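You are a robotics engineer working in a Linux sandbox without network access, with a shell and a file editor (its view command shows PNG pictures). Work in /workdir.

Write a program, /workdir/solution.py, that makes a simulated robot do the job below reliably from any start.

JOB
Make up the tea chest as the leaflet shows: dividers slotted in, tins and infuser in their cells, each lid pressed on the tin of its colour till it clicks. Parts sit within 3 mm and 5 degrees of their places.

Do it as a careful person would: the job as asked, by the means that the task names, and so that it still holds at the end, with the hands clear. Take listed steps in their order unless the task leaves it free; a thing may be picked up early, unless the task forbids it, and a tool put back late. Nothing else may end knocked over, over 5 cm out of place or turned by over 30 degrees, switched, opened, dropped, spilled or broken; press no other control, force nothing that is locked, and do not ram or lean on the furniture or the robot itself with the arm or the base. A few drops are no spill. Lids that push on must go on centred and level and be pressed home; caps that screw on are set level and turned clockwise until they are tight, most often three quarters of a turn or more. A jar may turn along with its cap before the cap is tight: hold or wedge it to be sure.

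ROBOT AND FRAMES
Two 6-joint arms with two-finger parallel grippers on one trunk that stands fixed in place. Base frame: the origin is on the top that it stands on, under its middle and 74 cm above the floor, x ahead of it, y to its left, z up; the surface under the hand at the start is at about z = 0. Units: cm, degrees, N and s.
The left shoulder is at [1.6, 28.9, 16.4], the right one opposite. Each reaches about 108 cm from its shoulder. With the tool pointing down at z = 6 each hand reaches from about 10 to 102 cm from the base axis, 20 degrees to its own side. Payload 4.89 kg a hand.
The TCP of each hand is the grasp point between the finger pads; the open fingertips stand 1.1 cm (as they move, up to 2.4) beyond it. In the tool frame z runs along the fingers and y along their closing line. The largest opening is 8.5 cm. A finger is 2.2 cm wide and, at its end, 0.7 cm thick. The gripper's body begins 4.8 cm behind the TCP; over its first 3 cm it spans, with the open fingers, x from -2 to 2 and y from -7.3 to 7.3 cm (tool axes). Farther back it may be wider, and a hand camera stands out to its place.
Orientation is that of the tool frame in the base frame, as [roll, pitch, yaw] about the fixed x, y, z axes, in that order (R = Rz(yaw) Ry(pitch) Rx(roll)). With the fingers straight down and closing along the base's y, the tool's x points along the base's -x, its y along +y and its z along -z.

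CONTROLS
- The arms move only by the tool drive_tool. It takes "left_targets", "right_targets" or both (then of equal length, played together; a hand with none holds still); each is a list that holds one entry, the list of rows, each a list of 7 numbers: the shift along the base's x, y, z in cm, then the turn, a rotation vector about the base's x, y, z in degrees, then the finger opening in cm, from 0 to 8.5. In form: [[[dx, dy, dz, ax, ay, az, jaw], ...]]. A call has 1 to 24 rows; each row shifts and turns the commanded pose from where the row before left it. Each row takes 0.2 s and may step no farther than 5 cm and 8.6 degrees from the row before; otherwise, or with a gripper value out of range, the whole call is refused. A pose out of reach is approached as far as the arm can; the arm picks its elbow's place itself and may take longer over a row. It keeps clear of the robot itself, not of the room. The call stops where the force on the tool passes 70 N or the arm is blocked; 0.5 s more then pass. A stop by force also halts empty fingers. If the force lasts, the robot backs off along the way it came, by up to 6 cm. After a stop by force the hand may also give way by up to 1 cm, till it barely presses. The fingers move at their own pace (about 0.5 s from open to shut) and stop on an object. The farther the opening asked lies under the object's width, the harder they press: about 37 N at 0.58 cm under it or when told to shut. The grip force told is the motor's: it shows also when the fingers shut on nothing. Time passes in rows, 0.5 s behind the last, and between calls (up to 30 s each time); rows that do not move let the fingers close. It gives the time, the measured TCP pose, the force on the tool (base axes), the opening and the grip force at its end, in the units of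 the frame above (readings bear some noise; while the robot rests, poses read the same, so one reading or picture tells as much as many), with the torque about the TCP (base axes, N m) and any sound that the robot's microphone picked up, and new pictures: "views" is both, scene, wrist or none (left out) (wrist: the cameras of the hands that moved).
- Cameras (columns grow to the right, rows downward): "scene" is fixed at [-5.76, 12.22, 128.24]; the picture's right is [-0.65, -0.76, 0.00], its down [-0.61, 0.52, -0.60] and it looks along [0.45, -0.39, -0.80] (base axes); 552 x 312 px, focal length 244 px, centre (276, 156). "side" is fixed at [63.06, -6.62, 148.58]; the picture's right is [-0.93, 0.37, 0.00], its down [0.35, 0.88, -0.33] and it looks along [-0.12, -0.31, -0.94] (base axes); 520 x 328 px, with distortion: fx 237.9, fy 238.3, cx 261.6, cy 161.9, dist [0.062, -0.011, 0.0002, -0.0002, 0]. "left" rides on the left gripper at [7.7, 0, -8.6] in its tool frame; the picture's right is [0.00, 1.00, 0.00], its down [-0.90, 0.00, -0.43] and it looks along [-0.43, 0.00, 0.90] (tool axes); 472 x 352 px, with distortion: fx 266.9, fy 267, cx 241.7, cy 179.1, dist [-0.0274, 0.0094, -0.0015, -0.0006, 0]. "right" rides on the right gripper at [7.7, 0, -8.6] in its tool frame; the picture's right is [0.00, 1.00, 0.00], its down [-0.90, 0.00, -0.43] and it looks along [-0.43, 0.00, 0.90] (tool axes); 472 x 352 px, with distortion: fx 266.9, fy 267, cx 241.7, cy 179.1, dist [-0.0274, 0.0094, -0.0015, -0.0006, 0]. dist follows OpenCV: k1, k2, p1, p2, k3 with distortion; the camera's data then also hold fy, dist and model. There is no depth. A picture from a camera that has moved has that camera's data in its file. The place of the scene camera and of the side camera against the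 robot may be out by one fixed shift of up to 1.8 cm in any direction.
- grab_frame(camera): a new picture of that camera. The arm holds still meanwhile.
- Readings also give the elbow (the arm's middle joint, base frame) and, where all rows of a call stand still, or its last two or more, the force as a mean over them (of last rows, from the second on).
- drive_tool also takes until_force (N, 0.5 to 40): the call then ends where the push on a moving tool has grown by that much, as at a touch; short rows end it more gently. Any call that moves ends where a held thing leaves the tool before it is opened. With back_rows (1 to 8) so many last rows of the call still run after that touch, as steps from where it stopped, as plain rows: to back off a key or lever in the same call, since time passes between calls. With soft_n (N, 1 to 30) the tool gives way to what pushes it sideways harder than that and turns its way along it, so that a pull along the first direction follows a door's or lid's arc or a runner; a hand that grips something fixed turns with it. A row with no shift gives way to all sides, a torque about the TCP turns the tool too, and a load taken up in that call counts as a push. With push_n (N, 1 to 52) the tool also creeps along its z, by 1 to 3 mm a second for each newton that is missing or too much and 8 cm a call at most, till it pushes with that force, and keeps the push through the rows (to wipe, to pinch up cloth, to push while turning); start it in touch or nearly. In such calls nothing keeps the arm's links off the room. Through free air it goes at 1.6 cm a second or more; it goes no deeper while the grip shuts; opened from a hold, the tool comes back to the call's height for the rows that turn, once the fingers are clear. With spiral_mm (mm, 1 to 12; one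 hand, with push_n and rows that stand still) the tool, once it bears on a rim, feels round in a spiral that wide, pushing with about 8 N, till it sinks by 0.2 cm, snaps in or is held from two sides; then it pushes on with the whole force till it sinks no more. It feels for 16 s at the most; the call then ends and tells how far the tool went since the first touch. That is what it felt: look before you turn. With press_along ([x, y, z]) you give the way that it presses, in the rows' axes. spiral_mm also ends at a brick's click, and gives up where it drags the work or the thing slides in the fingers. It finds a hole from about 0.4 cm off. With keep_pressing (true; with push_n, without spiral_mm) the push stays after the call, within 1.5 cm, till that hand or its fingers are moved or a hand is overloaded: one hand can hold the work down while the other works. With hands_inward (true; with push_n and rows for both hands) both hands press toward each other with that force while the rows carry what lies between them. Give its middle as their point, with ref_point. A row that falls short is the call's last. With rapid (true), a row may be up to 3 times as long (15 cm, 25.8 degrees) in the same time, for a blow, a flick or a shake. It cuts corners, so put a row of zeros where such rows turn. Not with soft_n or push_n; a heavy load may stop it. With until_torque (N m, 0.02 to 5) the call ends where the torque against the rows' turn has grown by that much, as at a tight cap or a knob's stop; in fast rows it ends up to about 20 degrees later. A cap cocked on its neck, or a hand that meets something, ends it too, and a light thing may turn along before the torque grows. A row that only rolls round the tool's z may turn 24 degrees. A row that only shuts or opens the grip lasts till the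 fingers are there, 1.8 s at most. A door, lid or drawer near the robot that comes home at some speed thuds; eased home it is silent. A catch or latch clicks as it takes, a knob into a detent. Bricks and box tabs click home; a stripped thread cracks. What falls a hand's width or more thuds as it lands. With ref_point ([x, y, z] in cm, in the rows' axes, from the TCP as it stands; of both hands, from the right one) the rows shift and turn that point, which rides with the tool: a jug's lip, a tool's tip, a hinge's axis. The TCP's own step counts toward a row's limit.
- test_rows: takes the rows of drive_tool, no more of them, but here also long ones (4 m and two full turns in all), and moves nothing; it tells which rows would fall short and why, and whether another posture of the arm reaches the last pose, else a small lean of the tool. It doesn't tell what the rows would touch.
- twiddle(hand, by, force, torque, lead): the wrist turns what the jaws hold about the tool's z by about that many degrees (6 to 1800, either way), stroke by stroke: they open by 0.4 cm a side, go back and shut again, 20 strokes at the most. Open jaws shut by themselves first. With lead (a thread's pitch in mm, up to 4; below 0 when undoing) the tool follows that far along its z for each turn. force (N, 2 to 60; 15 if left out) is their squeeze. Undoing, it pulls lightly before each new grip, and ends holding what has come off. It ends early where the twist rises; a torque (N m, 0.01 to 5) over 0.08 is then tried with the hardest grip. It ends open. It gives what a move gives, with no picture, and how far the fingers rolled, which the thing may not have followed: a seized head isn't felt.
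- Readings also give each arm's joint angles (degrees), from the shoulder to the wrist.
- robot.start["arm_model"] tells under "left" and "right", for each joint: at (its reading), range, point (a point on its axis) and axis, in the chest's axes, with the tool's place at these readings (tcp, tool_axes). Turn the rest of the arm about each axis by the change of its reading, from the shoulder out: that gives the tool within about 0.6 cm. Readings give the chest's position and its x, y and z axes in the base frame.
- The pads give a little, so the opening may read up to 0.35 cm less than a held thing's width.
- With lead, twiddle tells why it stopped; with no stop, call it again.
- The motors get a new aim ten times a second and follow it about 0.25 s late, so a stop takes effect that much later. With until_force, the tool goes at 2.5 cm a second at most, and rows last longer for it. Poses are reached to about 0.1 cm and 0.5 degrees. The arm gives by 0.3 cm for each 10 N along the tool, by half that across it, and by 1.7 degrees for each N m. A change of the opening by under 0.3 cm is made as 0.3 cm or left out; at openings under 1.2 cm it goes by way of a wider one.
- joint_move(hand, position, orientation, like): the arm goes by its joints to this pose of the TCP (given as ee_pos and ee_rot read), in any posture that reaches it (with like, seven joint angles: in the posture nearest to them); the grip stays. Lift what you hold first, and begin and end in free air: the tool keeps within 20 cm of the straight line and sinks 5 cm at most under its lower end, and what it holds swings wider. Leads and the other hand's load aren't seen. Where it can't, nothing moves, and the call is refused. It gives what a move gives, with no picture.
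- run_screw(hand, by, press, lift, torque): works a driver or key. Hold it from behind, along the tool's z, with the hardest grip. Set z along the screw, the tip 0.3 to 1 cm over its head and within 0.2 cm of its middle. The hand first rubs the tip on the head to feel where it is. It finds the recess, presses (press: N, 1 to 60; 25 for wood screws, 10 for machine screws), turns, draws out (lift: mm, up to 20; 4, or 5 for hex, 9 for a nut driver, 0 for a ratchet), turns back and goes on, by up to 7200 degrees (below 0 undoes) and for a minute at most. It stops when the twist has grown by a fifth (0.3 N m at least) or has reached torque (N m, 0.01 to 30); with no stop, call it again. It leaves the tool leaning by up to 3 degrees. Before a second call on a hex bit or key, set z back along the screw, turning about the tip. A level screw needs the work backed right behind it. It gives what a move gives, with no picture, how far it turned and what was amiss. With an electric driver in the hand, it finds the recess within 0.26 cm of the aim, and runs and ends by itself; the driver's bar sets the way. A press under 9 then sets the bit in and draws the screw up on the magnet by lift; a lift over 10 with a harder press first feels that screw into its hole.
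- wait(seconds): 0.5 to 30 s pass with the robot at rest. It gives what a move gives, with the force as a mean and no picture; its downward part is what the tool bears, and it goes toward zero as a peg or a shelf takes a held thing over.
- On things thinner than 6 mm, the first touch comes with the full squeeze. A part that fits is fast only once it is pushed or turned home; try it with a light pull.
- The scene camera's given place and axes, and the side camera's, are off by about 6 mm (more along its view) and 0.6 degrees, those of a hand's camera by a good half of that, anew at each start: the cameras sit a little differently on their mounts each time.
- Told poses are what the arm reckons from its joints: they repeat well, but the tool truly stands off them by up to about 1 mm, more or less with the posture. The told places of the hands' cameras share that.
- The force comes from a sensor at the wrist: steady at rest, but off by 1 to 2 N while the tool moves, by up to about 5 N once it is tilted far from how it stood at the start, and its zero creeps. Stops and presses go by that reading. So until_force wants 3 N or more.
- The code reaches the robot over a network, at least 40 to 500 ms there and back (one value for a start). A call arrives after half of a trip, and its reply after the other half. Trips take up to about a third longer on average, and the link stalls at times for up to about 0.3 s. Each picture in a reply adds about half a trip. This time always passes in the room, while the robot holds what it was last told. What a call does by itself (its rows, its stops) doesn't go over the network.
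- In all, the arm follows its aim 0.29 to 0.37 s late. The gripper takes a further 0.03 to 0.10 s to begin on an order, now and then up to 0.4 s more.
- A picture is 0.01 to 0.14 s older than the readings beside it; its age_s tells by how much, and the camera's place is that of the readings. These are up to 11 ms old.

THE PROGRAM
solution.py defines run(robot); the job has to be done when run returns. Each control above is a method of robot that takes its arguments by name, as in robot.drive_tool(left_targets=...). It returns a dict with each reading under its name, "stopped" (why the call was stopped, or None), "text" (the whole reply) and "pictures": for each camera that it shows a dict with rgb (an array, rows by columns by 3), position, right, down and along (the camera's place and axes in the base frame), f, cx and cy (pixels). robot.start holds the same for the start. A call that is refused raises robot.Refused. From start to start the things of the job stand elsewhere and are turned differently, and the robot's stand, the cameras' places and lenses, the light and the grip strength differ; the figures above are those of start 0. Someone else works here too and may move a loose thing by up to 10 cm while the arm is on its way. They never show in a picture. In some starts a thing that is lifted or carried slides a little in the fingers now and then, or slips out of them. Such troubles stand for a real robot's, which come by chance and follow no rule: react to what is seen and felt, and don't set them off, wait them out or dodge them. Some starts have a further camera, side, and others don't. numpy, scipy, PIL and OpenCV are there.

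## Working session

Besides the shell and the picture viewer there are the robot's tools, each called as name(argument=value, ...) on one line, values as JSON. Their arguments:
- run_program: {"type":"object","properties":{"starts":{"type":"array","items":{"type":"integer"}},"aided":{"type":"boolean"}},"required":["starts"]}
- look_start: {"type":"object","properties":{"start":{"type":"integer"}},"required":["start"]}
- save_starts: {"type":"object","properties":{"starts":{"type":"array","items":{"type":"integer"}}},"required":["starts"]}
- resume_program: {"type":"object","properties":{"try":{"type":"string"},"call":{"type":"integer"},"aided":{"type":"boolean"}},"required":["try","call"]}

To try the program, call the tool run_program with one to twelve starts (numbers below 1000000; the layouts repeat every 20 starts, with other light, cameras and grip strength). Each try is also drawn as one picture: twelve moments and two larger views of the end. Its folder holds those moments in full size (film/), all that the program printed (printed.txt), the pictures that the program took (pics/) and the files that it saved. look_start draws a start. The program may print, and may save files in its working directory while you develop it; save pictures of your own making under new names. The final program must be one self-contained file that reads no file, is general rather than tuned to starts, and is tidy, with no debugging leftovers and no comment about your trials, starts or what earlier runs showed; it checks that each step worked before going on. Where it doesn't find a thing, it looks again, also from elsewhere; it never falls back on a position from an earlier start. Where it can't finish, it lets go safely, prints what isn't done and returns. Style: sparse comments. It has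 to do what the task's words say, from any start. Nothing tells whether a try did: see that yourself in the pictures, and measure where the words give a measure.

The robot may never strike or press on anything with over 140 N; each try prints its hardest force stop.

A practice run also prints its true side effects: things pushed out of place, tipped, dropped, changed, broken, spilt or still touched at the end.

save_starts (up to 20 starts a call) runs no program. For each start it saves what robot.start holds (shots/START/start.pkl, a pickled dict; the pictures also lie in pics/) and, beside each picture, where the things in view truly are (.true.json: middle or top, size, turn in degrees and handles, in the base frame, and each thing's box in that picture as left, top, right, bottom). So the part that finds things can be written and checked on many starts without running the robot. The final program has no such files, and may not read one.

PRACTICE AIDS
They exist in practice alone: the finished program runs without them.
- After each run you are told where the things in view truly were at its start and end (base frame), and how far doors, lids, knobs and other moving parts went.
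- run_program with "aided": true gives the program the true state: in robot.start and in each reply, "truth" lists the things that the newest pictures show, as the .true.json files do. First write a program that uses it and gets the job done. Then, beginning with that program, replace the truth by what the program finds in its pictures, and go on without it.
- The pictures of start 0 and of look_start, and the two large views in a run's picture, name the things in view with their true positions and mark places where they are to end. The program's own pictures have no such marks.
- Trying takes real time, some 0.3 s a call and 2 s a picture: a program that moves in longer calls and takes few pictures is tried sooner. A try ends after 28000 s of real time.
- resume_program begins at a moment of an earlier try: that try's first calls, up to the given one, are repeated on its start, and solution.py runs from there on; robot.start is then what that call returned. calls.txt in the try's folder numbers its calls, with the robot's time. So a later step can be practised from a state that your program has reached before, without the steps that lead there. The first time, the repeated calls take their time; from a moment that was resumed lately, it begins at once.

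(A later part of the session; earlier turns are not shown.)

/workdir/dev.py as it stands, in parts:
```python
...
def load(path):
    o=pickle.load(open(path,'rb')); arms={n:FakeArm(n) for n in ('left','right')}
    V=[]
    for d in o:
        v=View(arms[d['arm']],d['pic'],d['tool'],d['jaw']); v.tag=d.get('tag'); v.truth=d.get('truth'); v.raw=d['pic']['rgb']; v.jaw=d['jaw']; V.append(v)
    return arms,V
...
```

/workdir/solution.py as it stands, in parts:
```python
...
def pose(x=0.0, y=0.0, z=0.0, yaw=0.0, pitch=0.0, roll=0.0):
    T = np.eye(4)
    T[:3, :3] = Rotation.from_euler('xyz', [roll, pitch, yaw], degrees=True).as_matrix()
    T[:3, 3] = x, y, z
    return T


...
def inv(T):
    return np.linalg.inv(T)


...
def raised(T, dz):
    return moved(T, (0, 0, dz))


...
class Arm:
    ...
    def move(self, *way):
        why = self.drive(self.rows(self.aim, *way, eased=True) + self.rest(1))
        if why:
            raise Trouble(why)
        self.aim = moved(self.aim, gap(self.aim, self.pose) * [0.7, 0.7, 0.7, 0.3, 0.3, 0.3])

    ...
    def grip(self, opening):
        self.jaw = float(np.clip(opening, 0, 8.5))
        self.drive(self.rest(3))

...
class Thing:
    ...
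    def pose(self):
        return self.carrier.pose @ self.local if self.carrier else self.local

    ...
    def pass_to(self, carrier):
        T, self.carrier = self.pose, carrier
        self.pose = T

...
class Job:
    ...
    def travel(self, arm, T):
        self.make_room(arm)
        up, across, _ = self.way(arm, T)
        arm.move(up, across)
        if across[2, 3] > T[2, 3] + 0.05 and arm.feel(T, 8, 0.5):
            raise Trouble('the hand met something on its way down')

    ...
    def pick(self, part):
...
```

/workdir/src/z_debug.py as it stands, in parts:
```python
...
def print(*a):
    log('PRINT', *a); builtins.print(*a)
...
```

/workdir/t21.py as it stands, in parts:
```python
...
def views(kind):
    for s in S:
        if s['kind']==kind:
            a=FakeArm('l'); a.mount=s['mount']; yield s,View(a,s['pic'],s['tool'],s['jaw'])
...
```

```bash
cd /workdir; cat src/c_vision.py; sed -n 295,365p runs/035_start54/log.txt | grep -v " fit \| test " | cut -c1-220
```

```text
# Vision

MOUNT = pose(7.69, 0, -8.62, 90, 0, -25.5)


def tip_reach(jaw):
    """How far the fingertips stand beyond the TCP at this opening."""
    return float(np.interp(jaw, [0, 2, 4.1, 5.3, 7, 8.5], [2.4, 2.42, 2.23, 2.02, 1.63, 1.08]))


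def finger_hulls(jaw):
    """Corner points, in the tool frame, of the convex pieces of both fingers."""
    w, tip = jaw / 2, tip_reach(jaw)
    pieces = [(1.12, [(w, tip), (w + 0.75, tip), (w + 0.75, tip - 3.9), (w, tip - 3.9)]),
              (0.8, [(w + 0.7, tip - 0.6), (w + 1.4, tip - 0.9), (w + 1.6, tip - 3.9), (w + 0.7, tip - 3.9)]),
              (1.4, [(w + 0.1, tip - 3.9), (w + 3.0, tip - 3.9), (6.0, -5.5), (w - 0.1, -5.5)])]
    return [np.array([(sx * half, sy * y, z) for y, z in outline for sx in (-1, 1)])
            for half, outline in pieces for sy in (-1, 1)]


def lookup(image, uv):
    flat = uv.reshape(len(uv), -1, 2).astype(np.float32)
    out = cv2.remap(image, flat[..., 0], flat[..., 1], cv2.INTER_LINEAR, borderMode=cv2.BORDER_CONSTANT)
    return out.reshape(uv.shape[:-1] + image.shape[2:])


class View:
    """A hand camera's picture, with the pose and opening of the hand that took it."""

    def __init__(self, arm, picture, tool, jaw):
        self.arm, self.tool = arm, tool
        self.focal = np.array([picture['f'], picture.get('fy', picture['f'])])
        self.centre = np.array([picture['cx'], picture['cy']])
        self.dist = np.array(picture.get('dist', np.zeros(5)), float)
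        self.rgb = cv2.GaussianBlur(picture['rgb'].astype(np.float32), (0, 0), 0.7)
        self.jaw = jaw
        self.mask_fingers()

    def mask_fingers(self):
        free = np.zeros(self.rgb.shape[:2], np.uint8)
        free[1:-1, 1:-1] = 1
        for hull in finger_hulls(self.jaw):
            uv = self.pixels(apply(inv(self.arm.mount), hull))
            cv2.fillConvexPoly(free, cv2.convexHull(np.round(uv).astype(np.int32)), 0)
        self.room = cv2.distanceTransform(free, cv2.DIST_L2, 3)

    @property
    def camera(self):
        return self.tool @ self.arm.mount

    def pixels(self, points):
        xy = np.clip(points[..., :2] / np.maximum(points[..., 2:], 0.5), -2, 2)
        x, y, r = xy[..., 0], xy[..., 1], (xy ** 2).sum(-1)
        k1, k2, p1, p2, k3 = self.dist
        g = 1 + r * (k1 + r * (k2 + r * k3))
        bent = np.stack([x * g + 2 * p1 * x * y + p2 * (r + 2 * x * x),
                         y * g + 2 * p2 * x * y + p1 * (r + 2 * y * y)], -1)
        return bent * self.focal + self.centre

    def project(self, points):
        return self.pixels(apply(inv(self.camera), points))

    def hidden(self, points, others, grow=0.15):
        out = np.zeros(len(points), bool)
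        for shape, T in others:
            local, eye = apply(inv(T), points), apply(inv(T), self.camera[:3, 3])
            for solid in shape.solids:
                out |= crosses(solid, local, eye, grow)
        return out

    def edges(self, shape, T, others):
        """The shape's edge samples that this picture should show: points, pixels, normals, weights."""
        rows = shape.edges(apply(inv(T), self.camera[:3, 3]))
        P = apply(T, rows[:, :3])
        uv = self.project(P)
        along = self.project(apply(T, rows[:, :3] + 0.01 * rows[:, 3:6])) - uv
        length = norm(along) * norm(P - self.camera[:3, 3]) / (0.01 * self.focal[0])
        keep = (lookup(self.room, uv) > 5) & (length > 0.25) & (P[:, 2] > shape.sunk)
        keep &= ~self.hidden(P, [(shape, T)], -0.012) & ~self.hidden(P, others)
        normal = unit(along)[:, ::-1] * [1, -1]
        return rows[keep, :3], uv[keep], normal[keep], (rows[:, 6] * np.minimum(length, 1))[keep]

    def steps(self, uv, normal, reach):
        """Offset and strength of the likeliest brightness or colour step across each sample."""
        s = np.arange(-reach - 1.5, reach + 1.6, 0.5)
        side = np.array([-1.5, 0, 1.5])[:, None] * (normal[:, None, ::-1] * [1, -1])
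        grid = uv[:, None, None] + s[:, None, None] * normal[:, None, None] + side[:, None]
        profile = lookup(self.rgb, grid).mean(2)
        slope = norm(profile[:, 2:] - profile[:, :-2]) * (lookup(self.room, grid[:, 1:-1, 1]) > 2)
        a, b, c = slope[:, :-2], slope[:, 1:-1], slope[:, 2:]
        merit = np.where((b >= a) & (b > c), np.sqrt(b), 0) * np.exp(-0.7 * (s[2:-2] / reach) ** 2)
        i, k = np.arange(len(uv)), merit.argmax(1)
        a, b, c = a[i, k], b[i, k], c[i, k]
        offset = s[2:-2][k] + 0.25 * (c - a) / np.maximum(2 * b - a - c, 1e-6)
        strength = np.where(merit[i, k] > 0, b * b / (b * b + 25), 0)
        return np.clip(offset, -reach, reach), strength


RESTING = (3, 3, 0.02, 0, 0, 20)
NARROW, WIDE = (3, 2, 2), (10, 6, 3, 2, 2)
MOUNT_PLAY = np.array([0.35, 0.35, 0.35, 0.4, 0.4, 0.4])


def fit(views, shape, T, play=RESTING, others=(), reaches=(5, 3, 2, 2), axes=None, calibrate=False):
    """Draw the shape's edges onto those in the pictures.

    play: how far the pose may be off, along and about the axes (the base's if none are given).
    Returns the pose, the share of its visible edges that were found, and how many are visible.
    """
    frame = np.eye(4) if axes is None else axes.copy()
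    frame[:3, 3] = apply(T, (0, 0, shape.half[2]))
    local, arm = inv(frame) @ T, views[0].arm
    sigma = np.r_[play, MOUNT_PLAY * calibrate].astype(float)
    if shape.period is None and axes is None and upright(T):
        sigma[5] = 0
    free = np.flatnonzero(sigma)
    x = np.r_[np.zeros(6), gap(np.eye(4), inv(MOUNT) @ arm.mount)]

    def offsets(x, found):
        placed, out = frame @ twist(x[:6]) @ local, []
        for view, P, target, normal in found:
            camera = view.tool @ MOUNT @ twist(x[6:]) if calibrate else view.camera
            out.append(((view.pixels(apply(inv(camera) @ placed, P)) - target) * normal).sum(1))
        return np.concatenate(out)

    share = seen = 0.0
    for reach in reaches:
        found, weights, strengths = [], [], []
        for view in views:
            P, uv, normal, weight = view.edges(shape, T, others)
            if len(P):
                offset, strength = view.steps(uv, normal, reach)
                found.append((view, P, uv + offset[:, None] * normal, normal))
                weights.append(weight)
                strengths.append(strength)
        if not found:
            return T, 0.0, 0.0
        weight, strength = np.concatenate(weights), np.concatenate(strengths)
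        r = offsets(x, found)
        J = np.stack([(offsets(x + 1e-3 * np.eye(12)[i], found) - r) / 1e-3 for i in free], 1)
        prior, step = sigma[free] ** -2.0, np.zeros(len(free))
        for scale in np.geomspace(reach, reach / 4, 8):
            w = weight * strength / (1 + ((r + J @ step) / scale) ** 2) ** 2
            step = np.linalg.solve(J.T @ (J * w[:, None]) + np.diag(prior), -J.T @ (w * r) - prior * x[free])
        x[free] += step
        T = frame @ twist(x[:6]) @ local
        if calibrate:
            arm.mount = MOUNT @ twist(x[6:])
        seen = weight.sum()
        share = (weight * strength * np.exp(-0.5 * (r + J @ step) ** 2)).sum() / seen
    return T, share, seen


def likeliest(view, shape, T, play, others=(), axes=None, shifts=()):
    """The best of several fits that begin at T and at these shifts from it; of like ones, the nearest."""
    starts = [(T, NARROW), (T, WIDE)] + [(moved(T, shift), NARROW) for shift in shifts]
    tries = (fit([view], shape, start, play, others, reaches, axes) for start, reaches in starts)
    return max(tries, key=lambda result: result[1] - 0.12 * norm(gap(T, result[0])[:3]))
  #92 t632 l 5 [-0.01 -0.02  0.01]  -> [33.42 -8.4  10.65  7.5  18.9   0.2 ] w 0.47 g 30.1 F [0.0, -0.7, -0.2] M [0.08, 0.01, -0.03]  
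  #93 t634 l 1 [ 0.02  0.   -0.25] {'until_force': 5} -> [33.42 -8.38 10.46  7.5  18.9   0.1 ] w 0.47 g 30.4 F [-0.4, -0.8, -0.2] M [0.09, -0.04, -0.05]  
  #94 t636 l 6 [ 0.    0.   -0.85]  -> [33.46 -8.38  9.58  7.6  18.9   0.1 ] w 0.47 g 30.5 F [-0.4, -1.0, 0.2] M [0.12, -0.09, -0.06]  
    settled in 1 miss [[-0.017, -0.008, -0.013], [-0.017, -0.01, -0.013]] [ 0.09  0.01 -0.01]
  #95 t638 l 8 [ 0.   0.  -0.9] {'until_force': 4} -> [33.43 -8.37  8.67  7.6  18.9   0.1 ] w 0.47 g 29.8 F [-0.2, -0.6, -0.3] M [0.08, -0.02, -0.02]  
  #96 t644 l 20 [ 0.    0.   -3.95] {'until_force': 12} -> [33.43 -8.4   5.21  7.6  18.9   0.1 ] w 0.47 g 30.1 F [0.1, -1.0, 0.6] M [0.11, 0.03, -0.03] stopped in row 20 (left hand): the force on the tool changed by as m
  #97 t645 l 3 [0. 0. 0.]  -> [33.43 -8.4   5.21  7.6  18.9   0.1 ] w 1.01 g 0.0 F [-0.2, -0.9, -0.2] M [0.11, -0.03, -0.03]  
  #98 t647 l 6 [0. 0. 6.]  -> [33.47 -8.41 11.21  7.6  18.9   0.1 ] w 1.01 g 0.0 F [-0.1, -0.9, -1.1] M [0.09, 0.03, -0.08]  
  #99 t649 l 2 [0. 0. 0.] {'views': 'wrist'} -> [33.47 -8.42 11.2   7.6  18.9   0.1 ] w 3.47 g 0.1 F [-0.1, -0.8, -1.2] M [0.09, 0.02, -0.07]  
  view 21
    APPARENT long divider CHECK [-0.   -0.02 -0.    0.98]
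PICK short divider
  #100 t655 l 24 [ 2.3  52.84 13.57]  -> [35.73 44.42 24.81  0.7   1.9  -0.1 ] w 3.47 g 0.1 F [0.4, -0.9, -0.5] M [0.12, 0.02, -0.02]  
  #101 t657 l 4 [0.24 5.56 1.22]  -> [35.99 50.   26.01  0.2   0.    0.1 ] w 3.47 g 0.0 F [0.6, -0.7, -0.4] M [0.1, 0.07, -0.02]  
  #103 t662 r 21 [ -2.4   12.35 -15.46]  -> [  33.72  -37.65   10.6  -110.      0.     -0.2 ] w 3.0 g 0.0 F [0.4, -0.1, 0.9] M [0.01, 0.05, 0.01]  
  #104 t663 r 2 [0. 0. 0.] {'views': 'wrist'} -> [  33.73  -37.65   10.6  -110.      0.     -0.2 ] w 3.0 g 0.0 F [0.4, -0.3, 0.9] M [0.03, 0.06, 0.02]  
  view 22
  #105 t666 r 5 [-0.03 -0.08 -0.5 ]  -> [  33.77  -37.72   10.09 -110.     -0.1    -0.2 ] w 1.87 g 0.0 F [-0.1, -0.1, 1.0] M [-0.02, -0.01, 0.03]  
  #106 t669 r 10 [-0.07 -0.02 -5.  ] {'until_force': 6} -> [  33.63  -37.69    5.02 -110.      0.2     0.4 ] w 1.87 g 0.0 F [0.5, -0.6, 1.5] M [0.07, 0.06, 0.03]  
  #107 t671 r 3 [0. 0. 0.]  -> [  33.63  -37.69    5.02 -110.      0.2     0.4 ] w 0.47 g 30.4 F [0.1, 0.0, 1.5] M [-0.01, 0.04, 0.01]  
  #108 t672 r 2 [0. 0. 0.] {'views': 'wrist'} -> [  33.63  -37.69    5.02 -110.      0.2     0.4 ] w 0.47 g 30.6 F [0.6, -0.1, 1.4] M [0.01, 0.1, 0.02]  
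  view 23 ('truth-belief', array([-0.05,  0.09,  0.01]), 'tilt', 0, [0.8, 4.8])
    APPARENT short divider held [ 0.02 -0.01  0.    0.84]
  #109 t674 r 4 [0.  0.  1.6] {'until_force': 14} -> [  33.63  -37.65    6.66 -110.      0.2     0.4 ] w 0.47 g 29.8 F [0.3, 0.1, 0.7] M [-0.03, 0.04, 0.01]  
PUT short divider
  #111 t680 r 24 [ 1.75 14.99  4.02]  -> [ 35.4  -22.8   10.65   3.1    0.     0.5 ] w 0.47 g 30.0 F [0.7, -0.3, 0.8] M [0.03, 0.1, 0.01]  
  #112 t684 r 17 [ 1.46 12.49  0.  ]  -> [ 36.9  -10.32  10.67  97.3    0.4    0.2 ] w 0.47 g 30.5 F [0.4, -0.5, 0.8] M [0.04, 0.06, 0.01]  
  #113 t686 r 1 [-0.01  0.04 -0.16] {'until_force': 8} -> [ 36.89 -10.32  10.56  97.8    0.4    0.2 ] w 0.47 g 30.2 F [0.0, -0.4, 0.7] M [0.04, -0.01, 0.04]  
  #114 t687 r 2 [0. 0. 0.] {'views': 'wrist'} -> [ 36.89 -10.32  10.56  97.8    0.4    0.2 ] w 0.47 g 30.6 F [0.4, -0.1, 0.7] M [0.0, 0.06, 0.04]  
  view 24 ('truth-belief', array([-0.04,  0.02, -0.02]), 'tilt', 0, [6.3, 10.4])
    APPARENT short divider held [ 0.01 -0.   -0.    0.85]
  #115 t689 r 5 [ 0.07  0.   -0.01]  -> [ 36.97 -10.27  10.53  97.8    0.4    0.2 ] w 0.47 g 29.7 F [-0.1, 0.0, 0.9] M [-0.01, -0.01, 0.04]  
  #116 t690 r 1 [-0.01  0.   -0.31] {'until_force': 5} -> [ 36.99 -10.25  10.23  97.8    0.4    0.2 ] w 0.47 g 30.3 F [0.4, 0.0, 0.7] M [-0.02, 0.06, 0.03]  
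  #117 t693 r 6 [ 0.    0.   -0.85]  -> [ 36.97 -10.3    9.31  97.9    0.4    0.3 ] w 0.47 g 30.7 F [0.4, -0.1, 1.2] M [-0.02, 0.07, 0.03]  
  #118 t695 r 6 [0.01 0.04 0.05]  -> [ 37.   -10.25   9.41  97.4    0.4    0.2 ] w 0.47 g 30.3 F [0.0, -0.1, 1.4] M [-0.01, 0.01, 0.02]  
  #119 t697 r 6 [-0.03 -0.   -0.03]  -> [ 36.96 -10.23   9.37  97.5    0.4    0.1 ] w 0.47 g 30.5 F [0.5, 0.0, 1.5] M [-0.02, 0.08, 0.03]  
    settled in 3 miss [[-0.01, -0.023, 0.027], [0.002, -0.022, -0.016]] [ 0.21 -0.07  0.06]
  #120 t700 r 8 [ 0.   0.  -0.9] {'until_force': 4} -> [ 36.98 -10.25   8.46  97.5    0.4    0.1 ] w 0.47 g 29.9 F [0.6, 0.2, 1.0] M [-0.06, 0.09, 0.04]  
  #121 t705 r 20 [ 0.    0.   -3.94] {'until_force': 12} -> [ 36.99 -10.25   5.01  97.5    0.2    0.1 ] w 0.47 g 30.5 F [0.7, -0.1, 2.4] M [0.02, 0.1, 0.03] stopped in row 20 (right hand): the force on the tool changed b
  #122 t706 r 3 [0. 0. 0.]  -> [ 36.99 -10.25   5.01  97.5    0.2    0.1 ] w 1.01 g 0.0 F [0.0, -0.2, 1.4] M [0.01, 0.0, 0.03]  
  #123 t708 r 6 [0. 0. 6.]  -> [ 36.95 -10.27  11.02  97.5    0.2    0.1 ] w 1.01 g 0.0 F [0.0, 0.1, 0.6] M [-0.03, -0.01, -0.01]  
  #124 t710 r 2 [0. 0. 0.] {'views': 'wrist'} -> [ 36.95 -10.27  11.01  97.5    0.2    0.1 ] w 3.47 g 0.2 F [0.3, 0.2, 0.5] M [-0.04, 0.04, -0.01]  
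  view 25
    APPARENT short divider CHECK [-0.    0.03  0.    0.92]
```

```bash
cd /workdir; cat >> src/z_debug.py <<'EOF'
def topple(job, part, x, y, level, yaw, roll):
    if not part.held: job.pick(part)
    arm = part.carrier
    T = pose(x, y, level + 0.5, yaw, 0, roll) @ inv(part.local)
    job.travel(arm, raised(T, 3)); arm.move(T); arm.grip(8); arm.move(arm.aim @ pose(z=-6)); arm.move(raised(arm.aim, 6))
    part.pass_to(None); part.pose = pose(x, y, 0.8, yaw)
EOF
python rb.py 035_start54 25 "p = job.parts[2]; job.parts[1].done = True
job.parts[1].pass_to(job.chest)
topple(job, p, 46, -24, 0, 20, 28)
persist(p.name, lambda again: job.install(p, True), 3)"; python -m py_compile solution.py
```

```text
(no output)
```

resume_program(try="035_start54", call=267, aided=true)

```text
start 54: the program ran to its end; ended at 947 s after 88 calls; force stops 0; side effects: none; picture: runs/036_start54/film.png
truly, at the start (base frame, cm): wooden tea chest middle [33.6, -8.4, 2.4], turned -172.0 degrees; long divider middle [43.2, -43.6, 2.8], turned -110.0 degrees; short divider middle [32.8, -39.8, 2.8], turned -110.0 degrees; short divider middle [38.0, -41.7, 2.8], turned -110.0 degrees; red tea tin middle [25.5, 14.0, 5.8], turned -94.0 degrees; blue tea tin middle [35.2, 23.3, 5.8], turned -94.0 degrees; green tea tin middle [43.4, 12.7, 5.8], turned -94.0 degrees; yellow tea tin middle [34.5, 13.3, 5.8], turned -94.0 degrees; purple tea tin middle [26.2, 24.0, 5.8], turned -94.0 degrees; tea infuser middle [44.2, 22.7, 5.5], turned -94.0 degrees; red tin lid middle [25.4, -45.1, 2.8], turned -110.0 degrees; blue tin lid middle [23.6, -32.4, 2.8], turned -110.0 degrees; green tin lid middle [30.5, -31.0, 2.8], turned -110.0 degrees; yellow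 tin lid middle [21.0, -39.6, 2.8], turned -110.0 degrees; purple tin lid middle [27.9, -38.1, 2.8], turned -110.0 degrees; tea chest leaflet middle [65.7, -6.5, 13.3], turned -78.0 degrees
truly, at the end (base frame, cm): wooden tea chest middle [33.6, -8.4, 2.4], turned -172.0 degrees; long divider middle [33.6, -8.4, 2.8], turned -172.0 degrees; short divider middle [36.6, -7.9, 2.8], turned 98.0 degrees; short divider middle [30.6, -8.8, 2.8], turned 98.0 degrees; red tea tin middle [25.5, 14.0, 5.8], turned -94.0 degrees; blue tea tin middle [35.2, 23.3, 5.8], turned -94.0 degrees; green tea tin middle [43.4, 12.7, 5.8], turned -94.0 degrees; yellow tea tin middle [34.5, 13.3, 5.8], turned -94.0 degrees; purple tea tin middle [26.2, 24.0, 5.8], turned -94.0 degrees; tea infuser middle [44.2, 22.7, 5.5], turned -94.0 degrees; red tin lid middle [25.4, -45.1, 2.8], turned -110.0 degrees; blue tin lid middle [23.6, -32.4, 2.8], turned -110.0 degrees; green tin lid middle [30.5, -31.0, 2.8], turned -110.0 degrees; yellow tin lid middle [21.0, -39.6, 2.8], turned -110.0 degrees; purple tin lid middle [28.0, -38.1, 2.8], turned -110.0 degrees; tea tin board middle [34.8, 18.3, 1.0], turned -94.0 degrees
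```

```bash
cd /workdir; cat runs/036_start54/printed.txt; grep -v " fit \| test " runs/036_start54/log.txt | cut -c1-200 | grep -v "^  #.* \(r\|l\) [0-9]* \[0. 0. 0.\] {'views" | sed -n 1,130p
```

```text
PICK short divider
  #2 t716 r 24 [  1.31 -20.45  -0.29]  -> [ 38.32 -30.74  10.78 -47.1    0.     0.2 ] w 3.0 g 0.1 F [0.5, 0.2, 1.2] M [-0.04, 0.09, 0.02]  
  #3 t720 r 12 [ 0.57 -8.89 -0.12]  -> [  38.94  -39.65   10.65 -110.1     0.1     0.1 ] w 3.0 g 0.0 F [0.5, 0.3, 1.0] M [-0.05, 0.07, 0.0]  
  view 0
  #5 t724 r 5 [-0.05  0.03 -0.54]  -> [  38.9   -39.58   10.1  -110.      0.1     0.1 ] w 1.87 g 0.0 F [0.7, 0.0, 0.9] M [0.0, 0.09, 0.03]  
  #6 t727 r 11 [-0.03 -0.02 -5.  ] {'until_force': 6} -> [  38.86  -39.61    5.17 -110.      0.1     0.1 ] w 1.87 g 0.1 F [0.6, -0.2, 0.9] M [0.01, 0.08, 0.03]  
  #7 t728 r 3 [0. 0. 0.]  -> [  38.86  -39.61    5.17 -110.5     0.1     0.1 ] w 0.47 g 30.5 F [0.5, -0.3, 1.4] M [0.05, 0.08, 0.02]  
  view 1 ('truth-belief', array([-0.06,  0.07,  0.01]), 'tilt', 0, [0.8, 4.8])
    APPARENT short divider held [0.01 0.   0.   0.91]
  #9 t732 r 4 [0.  0.  1.6] {'until_force': 14} -> [  38.82  -39.58    6.79 -110.5     0.1     0.1 ] w 0.47 g 30.4 F [0.4, 0.4, 0.6] M [-0.05, 0.06, -0.02]  
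  #10 t737 r 21 [10.01 14.49  4.17]  -> [  48.91  -25.17   10.97 -159.8     0.    -27.9 ] w 0.47 g 30.8 F [2.6, -0.2, 0.8] M [-0.05, 0.29, 0.11]  
    TILTED {'name': 'short divider', 'centre': [46.3, -24.9, 8.9], 'size': [12.4, 0.5, 4.0], 'yaw': -160.0, 'tilt': 28, 'foot_top_z': [7.0, 10.8]}
  #11 t740 r 8 [-0.03  0.03 -3.56] {'until_force': 8} -> [  48.91  -25.18    7.42 -160.3     0.    -27.9 ] w 0.47 g 29.8 F [2.1, 0.0, 0.8] M [-0.06, 0.26, 0.11]  
    TILTED {'name': 'short divider', 'centre': [46.3, -24.9, 5.3], 'size': [12.4, 0.5, 4.0], 'yaw': -160.0, 'tilt': 28, 'foot_top_z': [3.5, 7.2]}
  #12 t742 r 5 [ 0.  0. -3.]  -> [  48.87  -25.14    4.43 -160.3     0.    -27.9 ] w 0.47 g 30.4 F [2.1, 0.2, 1.1] M [-0.09, 0.23, 0.12]  
    TILTED {'name': 'short divider', 'centre': [46.3, -24.8, 2.3], 'size': [12.4, 0.5, 4.0], 'yaw': -160.0, 'tilt': 28, 'foot_top_z': [0.4, 4.2]}
  #13 t744 r 3 [0. 0. 0.]  -> [  48.87  -25.14    4.43 -160.3     0.    -27.9 ] w 8.03 g 0.1 F [2.2, -0.2, 1.2] M [-0.03, 0.24, 0.12]  
    TILTED {'name': 'short divider', 'centre': [46.8, -25.8, 0.3], 'size': [12.4, 0.5, 4.0], 'yaw': -158.0, 'tilt': 90, 'foot_top_z': [0.0, 0.5]}
  #14 t746 r 6 [ 0.95 -2.65  5.3 ]  -> [  49.83  -27.78    9.71 -160.3     0.    -27.9 ] w 8.03 g 0.1 F [2.2, 0.0, 0.6] M [-0.04, 0.28, 0.09]  
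  #15 t748 r 6 [0. 0. 6.]  -> [  49.77  -27.76   15.75 -160.3     0.    -27.9 ] w 8.03 g 0.0 F [2.4, 0.1, 0.6] M [-0.05, 0.29, 0.11]  
RECOVER short divider
  #16 t750 r 3 [0. 0. 0.]  -> [  49.81  -27.8    15.75 -160.3     0.    -27.9 ] w 8.5 g 0.1 F [2.4, 0.2, 0.7] M [-0.07, 0.3, 0.11]  
  #17 t752 r 6 [0. 0. 6.]  -> [  49.83  -27.82   21.74 -160.3     0.    -27.9 ] w 8.5 g 0.0 F [2.2, 0.1, 0.6] M [-0.04, 0.26, 0.08]  
  #18 t758 r 24 [-10.59 -17.02   3.27]  -> [ 39.27 -44.86  24.96 -37.3   -0.1   -6.6 ] w 8.5 g 0.0 F [0.1, 0.3, 1.3] M [-0.03, 0.02, 0.03]  
  #19 t761 r 9 [-3.22 -5.18  0.99]  -> [ 36.02 -50.01  25.95  -0.1    0.    -0.2 ] w 8.5 g 0.0 F [0.4, 0.2, 0.7] M [-0.04, 0.07, 0.0]  
  #21 t764 l 12 [ -3.03 -19.99   6.97]  -> [32.91 30.01 32.94  0.   25.    0.2 ] w 8.46 g 0.1 F [-0.7, -0.6, -1.0] M [0.07, -0.01, -0.06]  
  view 2
  #24 t769 l 11 [  5.02 -18.01  -0.  ]  -> [37.94 11.95 32.94  0.   25.    0.1 ] w 8.46 g 0.1 F [-0.8, -0.8, -0.9] M [0.08, -0.07, -0.05]  
  view 3
  #27 t774 l 11 [ -5.   -17.96  -0.  ]  -> [32.93 -5.93 32.9   0.   25.    0.1 ] w 8.46 g 0.0 F [-0.8, -0.6, -0.7] M [0.06, -0.06, -0.02]  
  view 4
  #29 t782 l 23 [ 3.07 55.95 -6.91]  -> [35.96 49.99 25.97 -0.1   0.   -0.  ] w 8.46 g 0.1 F [0.3, -0.8, 0.1] M [0.11, 0.03, 0.01]  
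  #31 t785 r 9 [-3.07 12.01  6.97]  -> [ 32.95 -38.01  32.87  -0.    24.8    0.  ] w 8.5 g 0.1 F [0.2, -0.4, 1.5] M [0.04, -0.09, -0.01]  
  view 5
  #34 t790 r 11 [ 4.99 18.01  0.05]  -> [ 37.94 -19.99  32.98  -0.    24.8    0.  ] w 8.5 g 0.1 F [0.2, -0.4, 1.7] M [0.03, -0.1, -0.02]  
  view 6
  #37 t795 r 11 [-5.   17.99 -0.03]  -> [32.96 -1.98 32.97  0.1  25.1   0.  ] w 8.5 g 0.1 F [0.5, -0.8, 2.1] M [0.07, -0.11, -0.04]  
  view 7
RECOGNISE red tin   
RECOGNISE blue tin   
RECOGNISE green tin   
RECOGNISE yellow tin   
RECOGNISE purple tin   
RECOGNISE infuser   
RECOGNISE red lid   
RECOGNISE blue lid   
RECOGNISE green lid   
RECOGNISE yellow lid   
RECOGNISE purple lid   
RECOGNISE short divider   
FIND short divider
  #40 t830 r 13 [ 16.96 -16.89  -6.02]  -> [ 49.97 -18.9   26.91   0.1   25.1    0.  ] w 8.5 g 0.1 F [0.3, -0.3, 1.8] M [0.02, -0.09, -0.02]  
  view 8
  #43 t835 r 9 [  4.96 -13.98   0.02]  -> [ 54.94 -32.92  26.93   0.1   25.1    0.1 ] w 8.5 g 0.1 F [0.3, -0.1, 2.0] M [0.01, -0.09, 0.0]  
  view 9
RECOGNISE short divider   
PICK short divider
  #46 t842 r 12 [ -3.7    8.76 -18.44]  -> [ 51.27 -24.14   8.54  22.2    0.1   -0.3 ] w 6.51 g 0.0 F [0.2, 0.1, 1.1] M [-0.02, 0.04, 0.01]  
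  #47 t843 r 2 [-0.03 -0.01 -0.71] {'until_force': 8} -> [ 51.25 -24.15   7.79  22.2    0.2   -0.3 ] w 6.51 g 0.0 F [0.2, 0.4, 1.4] M [-0.06, 0.03, 0.02]  
  view 10
  #49 t847 r 5 [-0.06  0.01 -0.51]  -> [ 51.19 -24.18   7.28  22.2    0.2   -0.3 ] w 5.42 g 0.1 F [0.8, -0.1, 1.6] M [0.02, 0.12, 0.01]  
  #50 t850 r 10 [-0.01  0.03 -4.98] {'until_force': 6} -> [ 51.2  -24.12   2.25  21.7   -0.2   -0.1 ] w 5.42 g 0.0 F [-0.1, 0.4, 1.3] M [-0.07, -0.01, 0.01]  
  #51 t852 r 3 [0. 0. 0.]  -> [ 51.22 -24.12   2.25  21.7   -0.1    0.3 ] w 4.02 g 32.4 F [0.3, -0.1, 1.7] M [-0.01, 0.04, 0.01]  
  view 11 ('truth-belief', array([-0.  ,  0.07,  0.07]), 'tilt', 90, [0.0, 0.5])
    APPARENT short divider held [-0.06 -0.02  0.13  0.87]
  #53 t856 r 4 [0.  0.  1.6] {'until_force': 14} -> [ 51.18 -24.12   3.84  21.7   -0.1    0.4 ] w 4.02 g 32.2 F [0.6, 0.5, 0.7] M [-0.07, 0.07, 0.0]  
    TILTED {'name': 'short divider', 'centre': [46.8, -25.8, 1.8], 'size': [12.4, 0.5, 4.0], 'yaw': -158.0, 'tilt': 90, 'foot_top_z': [1.6, 2.1]}
HAND_OVER short divider
  #54 t859 r 14 [ 0.   0.  27.1]  -> [ 51.17 -24.12  30.94  21.7    0.1    0.1 ] w 4.02 g 31.7 F [0.4, 0.0, 0.8] M [-0.02, 0.06, 0.0]  
    TILTED {'name': 'short divider', 'centre': [46.8, -25.8, 29.0], 'size': [12.4, 0.5, 4.0], 'yaw': -158.0, 'tilt': 90, 'foot_top_z': [28.7, 29.2]}
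  #57 t866 r 24 [-12.15  13.6    0.56]  -> [ 38.97 -10.59  31.39 -84.2   -0.2  -36.2 ] w 4.02 g 31.9 F [0.4, -0.8, 1.7] M [0.1, -0.15, -0.07]  
    TILTED {'name': 'short divider', 'centre': [37.3, -6.0, 29.8], 'size': [12.4, 0.5, 4.0], 'yaw': 96.0, 'tilt': 54, 'foot_top_z': [28.4, 31.2]}
  #58 t870 r 14 [-6.34  7.09  0.29]  -> [  32.62   -3.46   31.64 -140.1     0.1   -55.  ] w 4.02 g 32.1 F [3.3, -0.4, 1.2] M [-0.08, 0.14, 0.22]  
    TILTED {'name': 'short divider', 'centre': [35.1, 0.8, 30.5], 'size': [12.4, 0.5, 4.0], 'yaw': 40.0, 'tilt': 35, 'foot_top_z': [28.7, 32.3]}
  #59 t876 l 24 [ -1.95 -35.77  10.09]  -> [  34.13   14.09   36.06 -115.1     0.1    28.6 ] w 3.0 g 0.2 F [2.0, 0.1, 0.9] M [0.01, 0.3, -0.07]  
  #60 t878 l 7 [-0.42 -7.78  2.19]  -> [  33.7     6.34   38.22 -140.     -0.2    34.8 ] w 3.0 g 0.0 F [1.7, 0.4, 1.5] M [0.06, 0.28, -0.13]  
  #61 t882 l 14 [ 2.51 -3.   -5.71] {'until_force': 8} -> [  36.28    3.42   32.56 -140.     -0.2    34.8 ] w 3.0 g 0.1 F [1.6, 0.6, 1.5] M [0.04, 0.29, -0.11]  
  #62 t884 l 3 [0. 0. 0.]  -> [  36.25    3.43   32.52 -140.2     0.4    35.  ] w 0.51 g 30.0 F [1.2, 1.6, 1.6] M [0.19, 0.27, -0.26]  
    TILTED {'name': 'short divider', 'centre': [35.2, 0.8, 30.6], 'size': [12.4, 0.5, 4.0], 'yaw': 39.0, 'tilt': 35, 'foot_top_z': [28.7, 32.4]}
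  #63 t885 r 3 [0. 0. 0.]  -> [  32.65   -3.49   31.67 -140.      0.    -55.  ] w 5.5 g 0.2 F [2.9, -0.2, 1.3] M [-0.1, 0.11, 0.2]  
    TILTED {'name': 'short divider', 'centre': [35.2, 0.7, 30.6], 'size': [12.4, 0.5, 4.0], 'yaw': 40.0, 'tilt': 35, 'foot_top_z': [28.8, 32.4]}
  #64 t888 r 7 [ 3.69 -4.39  4.02]  -> [  36.33   -7.85   35.67 -140.      0.    -55.  ] w 5.5 g 0.1 F [2.8, -0.2, 1.0] M [-0.08, 0.14, 0.19]  
LEVEL short divider
  #65 t893 r 24 [ -0.2  -25.84   0.87]  -> [ 36.15 -33.72  36.53 -54.2   -0.1  -21.3 ] w 5.5 g 0.1 F [-0.5, -0.6, 1.7] M [0.1, -0.15, 0.02]  
  #66 t899 r 21 [ -0.13 -16.32 -10.55]  -> [ 36.01 -50.04  25.98   0.2   -0.1   -0.1 ] w 5.5 g 0.0 F [0.0, 0.1, 1.2] M [-0.04, 0.01, 0.01]  
  #68 t904 l 19 [ -5.84  -9.69 -16.91]  -> [ 30.32  -6.35  15.54 -82.7    0.3   -0.1 ] w 0.47 g 30.7 F [0.5, -0.1, 0.2] M [0.01, 0.08, 0.0]  
  #69 t906 l 4 [ 0.01  0.02 -1.86] {'until_force': 8} -> [ 30.24  -6.3   13.74 -82.7    0.3   -0.  ] w 0.47 g 29.7 F [0.7, -0.5, 0.3] M [0.07, 0.09, 0.0]  
  view 12 ('truth-belief', array([ 0.08, -0.06,  0.05]), 'tilt', 0, [9.3, 13.4])
  #71 t910 l 7 [-6.27 -0.83 -1.98]  -> [ 24.02  -7.1   11.73 -82.7    0.3   -0.  ] w 0.47 g 30.0 F [0.9, -0.4, -0.1] M [0.07, 0.11, -0.02]  
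  #72 t914 l 19 [ 0.03 -0.03 -4.5 ] {'until_force': 20} -> [ 24.07  -7.14   9.19 -82.7    0.1   -0.  ] w 0.47 g 30.2 F [1.0, -0.3, 1.7] M [-0.07, 0.11, -0.02] stopped in row 16 (left hand): the force 
  #73 t916 l 5 [0. 0. 1.]  -> [ 24.06  -7.14  10.16 -82.7    0.3   -0.  ] w 0.47 g 30.3 F [0.6, -0.6, -0.8] M [0.08, 0.08, -0.03]  
  view 13 ('truth-belief', array([ 0.1 , -0.02,  0.03]), 'tilt', 0, [5.8, 9.8])
    APPARENT short divider held [ 0.   -0.01 -0.    0.85]
PUT short divider
  #76 t920 l 11 [6.16 0.86 0.72]  -> [ 30.18  -6.23  10.84 -82.3    0.3   -0.2 ] w 0.47 g 30.5 F [0.2, -0.4, -0.4] M [0.04, 0.02, -0.02]  
  #77 t922 l 1 [ 0.03 -0.04 -0.16] {'until_force': 8} -> [ 30.24  -6.29  10.74 -82.3    0.     0.1 ] w 0.47 g 30.3 F [0.7, -0.1, 0.0] M [-0.01, 0.1, 0.01]  
  view 14 ('truth-belief', array([ 0.03, -0.04,  0.04]), 'tilt', 0, [6.3, 10.4])
    APPARENT short divider held [-0.01 -0.01  0.    0.91]
  #79 t926 l 5 [ 0.02  0.   -0.  ]  -> [ 30.23  -6.29  10.74 -82.3   -0.1    0.1 ] w 0.47 g 30.1 F [0.6, -0.6, 0.1] M [0.05, 0.1, 0.0]  
  #80 t927 l 1 [ 0.01  0.01 -0.34] {'until_force': 5} -> [ 30.23  -6.31  10.42 -82.3   -0.1    0.1 ] w 0.47 g 30.3 F [0.9, -0.7, 0.2] M [0.09, 0.13, 0.0]  
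  #81 t929 l 6 [ 0.    0.   -0.85]  -> [ 30.27  -6.35   9.58 -82.5    0.     0.1 ] w 0.47 g 30.7 F [0.5, -0.5, 0.1] M [0.05, 0.07, 0.01]  
  #82 t931 l 6 [-0.03  0.06 -0.04]  -> [ 30.24  -6.23   9.53 -82.5    0.     0.1 ] w 0.47 g 30.3 F [0.5, -0.5, 0.1] M [0.07, 0.06, -0.01]  
  #83 t933 l 6 [-0.   -0.03  0.  ]  -> [ 30.24  -6.27   9.51 -82.4   -0.1    0.1 ] w 0.47 g 29.4 F [0.5, 0.0, 0.4] M [-0.01, 0.06, -0.01]  
    settled in 3 miss [[-0.022, 0.003, -0.004], [0.004, 0.007, 0.039]] [ 0.19  0.13 -0.12]
  #84 t936 l 8 [ 0.   0.  -0.9] {'until_force': 4} -> [ 30.2   -6.26   8.62 -82.4   -0.1    0.1 ] w 0.47 g 30.0 F [0.4, -0.4, 0.6] M [0.06, 0.04, 0.01]  
  #85 t941 l 20 [ 0.    0.   -3.93] {'until_force': 12} -> [ 30.23  -6.28   5.2  -82.4    0.     0.1 ] w 0.47 g 30.4 F [0.7, -0.8, 1.0] M [0.11, 0.07, 0.0] stopped in row 20 (left hand): the force on 
  #86 t942 l 3 [0. 0. 0.]  -> [ 30.23  -6.28   5.2  -82.4    0.     0.1 ] w 1.01 g 0.0 F [0.7, -0.9, -0.1] M [0.1, 0.08, 0.0]  
  #87 t945 l 6 [0. 0. 6.]  -> [ 30.22  -6.31  11.17 -82.4    0.     0.1 ] w 1.01 g 0.1 F [0.9, -0.2, -0.5] M [0.03, 0.11, -0.01]  
  view 15
    APPARENT short divider CHECK [-0.    0.02  0.    0.96]
CPU 51.785854694
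```

```bash
cd /workdir; python - <<'EOF'
import pickle,numpy as np
o=pickle.load(open('runs/034_start50/views.pkl','rb'))
print(o[15]['call'],o[16]['call'])
import math
for n,T,c in o[16]['world']: print(n,T[:3,3].round(1),round(math.degrees(math.atan2(T[1,0],T[0,0]))))
EOF
sed -n 183,194p runs/034_start50/log.txt | cut -c1-160; sed -n 60,75p runs/034_start50/calls.txt; sed -n 324,352p runs/034_start50/log.txt | grep -v " fit " | cut -c1-200
```

```text
55 59
chest [29.7 -5.5 -0.1] 19
long divider [ 44.5 -29.9   0.8] 90
short divider [ 33.5 -29.8   0.8] 90
short divider [ 39.  -29.8   0.8] 90
red tin [23.7 21.3  2. ] 15
blue tin [29.9 33.3  2. ] 15
green tin [41.1 25.9  2. ] 14
red lid [ 28.3 -37.3   2. ] 0
blue lid [ 22.4 -26.    2. ] 0
green lid [ 28.4 -22.3   2. ] 0
yellow tin [32.4 23.6  2. ] 15
purple tin [21.7 31.4  2. ] 13
yellow lid [ 22.3 -33.5   2. ] 0
purple lid [ 28.3 -29.8   2. ] 0
infuser [38.6 35.6  2. ] 0
    fit Divider [0, 1, 2, 3, 4, 5]  [ 38.74 -29.76   2.    89.56   0.     0.  ] d [-0.06  0.07 -0.    0.    0.    0.74] share 0.71 seen 417
    fit Divider [0, 1, 2, 3, 4, 5]  [49.09 24.21  2.   94.97  0.    0.  ] d [ 0.04 -0.08  0.    0.    0.   -0.52] share 0.75 seen 205
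    fit Divider [0, 1, 2, 3, 4, 5]  [ 44.19  29.42   2.   104.81   0.     0.  ] d [0.02 0.   0.   0.   0.   0.43] share 0.58 seen 151
FACE_PLATE 
PICK long divider
  #56 test right every row is in reach
  #57 t152 r 24 [  6.01 -12.2   -4.36]  -> [ 39.   -18.65  14.56  31.1    9.9    0.  ] w 3.0 g 0.0 F [-0.1, -0.2, 0.6] M [0.05, -0.02, -0.01]  
  #58 t158 r 23 [  5.49 -11.14  -3.98]  -> [ 44.49 -29.79  10.54 -90.2   18.9    0.  ] w 3.0 g 0.1 F [-0.1, 0.0, -0.6] M [0.04, -0.04, 0.0]  
  #59 t159 r 2 [0. 0. 0.] {'views': 'wrist'} -> [ 44.49 -29.79  10.54 -90.2   18.9    0.  ] w 3.0 g 0.0 F [-0.2, 0.3, -0.8] M [0.0, -0.04, 0.0]  
  view 16
    fit Divider [16]  [ 44.53 -29.87   0.8   89.64   0.     0.  ] d [-0.01  0.06  0.    0.    0.   -0.19] share 0.97 seen 131
    fit Divider [16]  [ 44.53 -29.87   0.8   89.64   0.     0.  ] d [-0.01  0.06  0.    0.    0.   -0.2 ] share 0.97 seen 131
60 158.8 s drive_tool
61 160.8 s drive_tool
62 163.7 s drive_tool
63 165.2 s drive_tool
64 166.3 s drive_tool
65 167.9 s drive_tool
66 168.0 s test_rows
67 173.5 s drive_tool
68 174.7 s drive_tool
69 175.8 s drive_tool
70 177.6 s drive_tool
71 178.6 s drive_tool
72 180.5 s drive_tool
73 182.4 s drive_tool
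74 184.7 s drive_tool
75 189.4 s drive_tool
PUT short divider
  #100 test right every row is in reach
  #101 t239 r 11 [5.9  2.01 0.73]  -> [ 27.5   -8.75  10.85 109.6   -0.1   -0.2 ] w 0.47 g 29.9 F [0.9, 0.0, -1.0] M [0.0, 0.13, -0.01]  
  #102 t240 r 1 [ 0.01  0.02 -0.22] {'until_force': 8} -> [ 27.53  -8.67  10.64 109.    -0.5    0.1 ] w 0.47 g 30.0 F [0.4, -0.7, 0.6] M [0.12, 0.03, 0.02]  
  #103 t241 r 2 [0. 0. 0.] {'views': 'wrist'} -> [ 27.52  -8.68  10.64 109.1   -0.5    0.1 ] w 0.47 g 30.2 F [0.5, -0.6, 0.5] M [0.09, 0.05, 0.01]  
  view 25 ('truth-belief', array([ 0.02, -0.02,  0.04]), 'tilt', 0, [6.3, 10.3])
    APPARENT short divider held [-0.   -0.01  0.    0.85]
  #104 t243 r 5 [-0.04  0.03 -0.01]  -> [ 27.52  -8.68  10.64 109.1   -0.5    0.1 ] w 0.47 g 29.8 F [0.7, -0.2, 0.2] M [0.05, 0.07, 0.02]  
  #105 t244 r 1 [-0.03 -0.01 -0.31] {'until_force': 5} -> [ 27.45  -8.71  10.31 109.1   -0.5    0.  ] w 0.47 g 30.0 F [0.7, 0.9, -0.5] M [-0.1, 0.1, -0.01]  
  #106 t246 r 6 [ 0.    0.   -0.85]  -> [ 27.47  -8.69   9.5  109.5   -0.5    0.  ] w 0.47 g 30.0 F [0.4, 0.4, 0.4] M [-0.05, 0.04, 0.0]  
  #107 t248 r 6 [ 0.01  0.01 -0.02]  -> [ 27.46  -8.71   9.47 108.9   -0.4    0.3 ] w 0.47 g 30.0 F [1.2, -0.3, 0.4] M [0.05, 0.16, 0.01]  
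  #108 t250 r 6 [0.02 0.03 0.  ]  -> [ 27.49  -8.68   9.49 109.4   -0.4    0.2 ] w 0.47 g 29.9 F [-0.1, 0.4, -0.3] M [-0.04, -0.03, 0.01]  
  #109 t252 r 6 [ 0.    0.01 -0.01]  -> [ 27.49  -8.64   9.44 109.1   -0.4    0.2 ] w 0.47 g 30.5 F [0.8, 0.6, -0.2] M [-0.07, 0.1, 0.02]  
  #110 t254 r 6 [-0.   -0.03  0.03]  -> [ 27.44  -8.72   9.48 109.2   -0.5    0.  ] w 0.47 g 30.4 F [0.6, 0.1, -0.1] M [-0.01, 0.08, 0.02]  
  #111 t256 r 6 [ 0.03  0.02 -0.01]  -> [ 27.53  -8.64   9.44 109.3   -0.3    0.3 ] w 0.47 g 30.6 F [0.4, -0.1, 0.1] M [0.04, 0.07, 0.03]  
  #112 t258 r 6 [-0.03 -0.02  0.03]  -> [ 27.49  -8.68   9.49 109.    -0.4    0.2 ] w 0.47 g 29.9 F [0.1, -0.3, -0.2] M [0.05, 0.03, 0.0]  
    settled in 7 miss [[-0.027, -0.003, -0.003], [0.007, 0.008, -0.024]] [ 0.16 -0.16  0.17]
  #113 t259 r 8 [ 0.   0.  -0.9] {'until_force': 4} -> [ 27.51  -8.66   9.11 109.    -0.4    0.2 ] w 0.47 g 30.8 F [1.0, 0.1, 0.6] M [0.03, 0.12, 0.01] stopped in row 6 (right hand): the force on the 
PRINT short divider: it did not go in
```

```bash
cd /workdir; python rb.py 034_start50 16 "for p, a in zip(job.parts, [(48, -12, 0, 70, -28), (46, 10, 0, 100, -28), (33, -3, 4.8, 50, 28)]):
    topple(job, p, *a)
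    persist(p.name, lambda again: job.install(p, True), 5)"; python -m py_compile solution.py
```

```text
(no output)
```

resume_program(try="034_start50", call=59, aided=true)

```text
start 50: the program ran to its end; ended at 754 s after 255 calls; force stops 0; side effects: chest long is still touched; picture: runs/037_start50/film.png
truly, at the start (base frame, cm): wooden tea chest middle [29.7, -5.5, 2.4], turned 19.0 degrees; long divider middle [44.5, -29.8, 2.8], turned -90.0 degrees; short divider middle [33.5, -29.8, 2.8], turned -90.0 degrees; short divider middle [39.0, -29.8, 2.8], turned -90.0 degrees; red tea tin middle [23.7, 21.4, 5.8], turned -75.0 degrees; blue tea tin middle [29.8, 33.3, 5.8], turned -75.0 degrees; green tea tin middle [41.1, 25.9, 5.8], turned -75.0 degrees; yellow tea tin middle [32.4, 23.6, 5.8], turned -75.0 degrees; purple tea tin middle [21.1, 31.0, 5.8], turned -75.0 degrees; tea infuser middle [38.5, 35.6, 5.5], turned -75.0 degrees; red tin lid middle [28.3, -37.3, 2.8], turned -90.0 degrees; blue tin lid middle [22.4, -25.9, 2.8], turned -90.0 degrees; green tin lid middle [28.4, -22.3, 2.8], turned -90.0 degrees; yellow tin lid middle [22.3, -33.5, 2.8], turned -90.0 degrees; purple tin lid middle [28.3, -29.8, 2.8], turned -90.0 degrees; tea chest leaflet middle [62.4, 10.5, 13.3], turned -85.0 degrees
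truly, at the end (base frame, cm): wooden tea chest middle [29.1, -4.9, 2.4], turned 22.0 degrees; long divider middle [29.8, -4.5, 6.8], turned 21.0 degrees; short divider middle [33.5, -29.8, 2.8], turned -90.0 degrees; short divider middle [39.0, -29.8, 2.8], turned -90.0 degrees; red tea tin middle [23.7, 21.4, 5.8], turned -75.0 degrees; blue tea tin middle [29.8, 33.3, 5.8], turned -75.0 degrees; green tea tin middle [41.1, 25.9, 5.8], turned -75.0 degrees; yellow tea tin middle [32.4, 23.6, 5.8], turned -75.0 degrees; purple tea tin middle [21.7, 31.5, 5.7], turned -78.0 degrees; tea infuser middle [38.5, 35.6, 5.5], turned -75.0 degrees; red tin lid middle [28.3, -37.3, 2.8], turned -90.0 degrees; blue tin lid middle [22.3, -25.9, 2.8], turned -90.0 degrees; green tin lid middle [28.4, -22.3, 2.8], turned -90.0 degrees; yellow tin lid middle [22.3, -33.5, 2.8], turned -90.0 degrees; purple tin lid middle [28.3, -29.8, 2.8], turned -90.0 degrees; divider board middle [33.5, -29.8, 1.0], turned -90.0 degrees
long divider: the fingers met something
long divider: the fingers met something
long divider: it did not go in
long divider: it did not go in
long divider: it did not go in
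 "solution.py", line 1201, in persist
    raise Trouble(f'{name}: given up')
<run_path>.Trouble: long divider: given up
```

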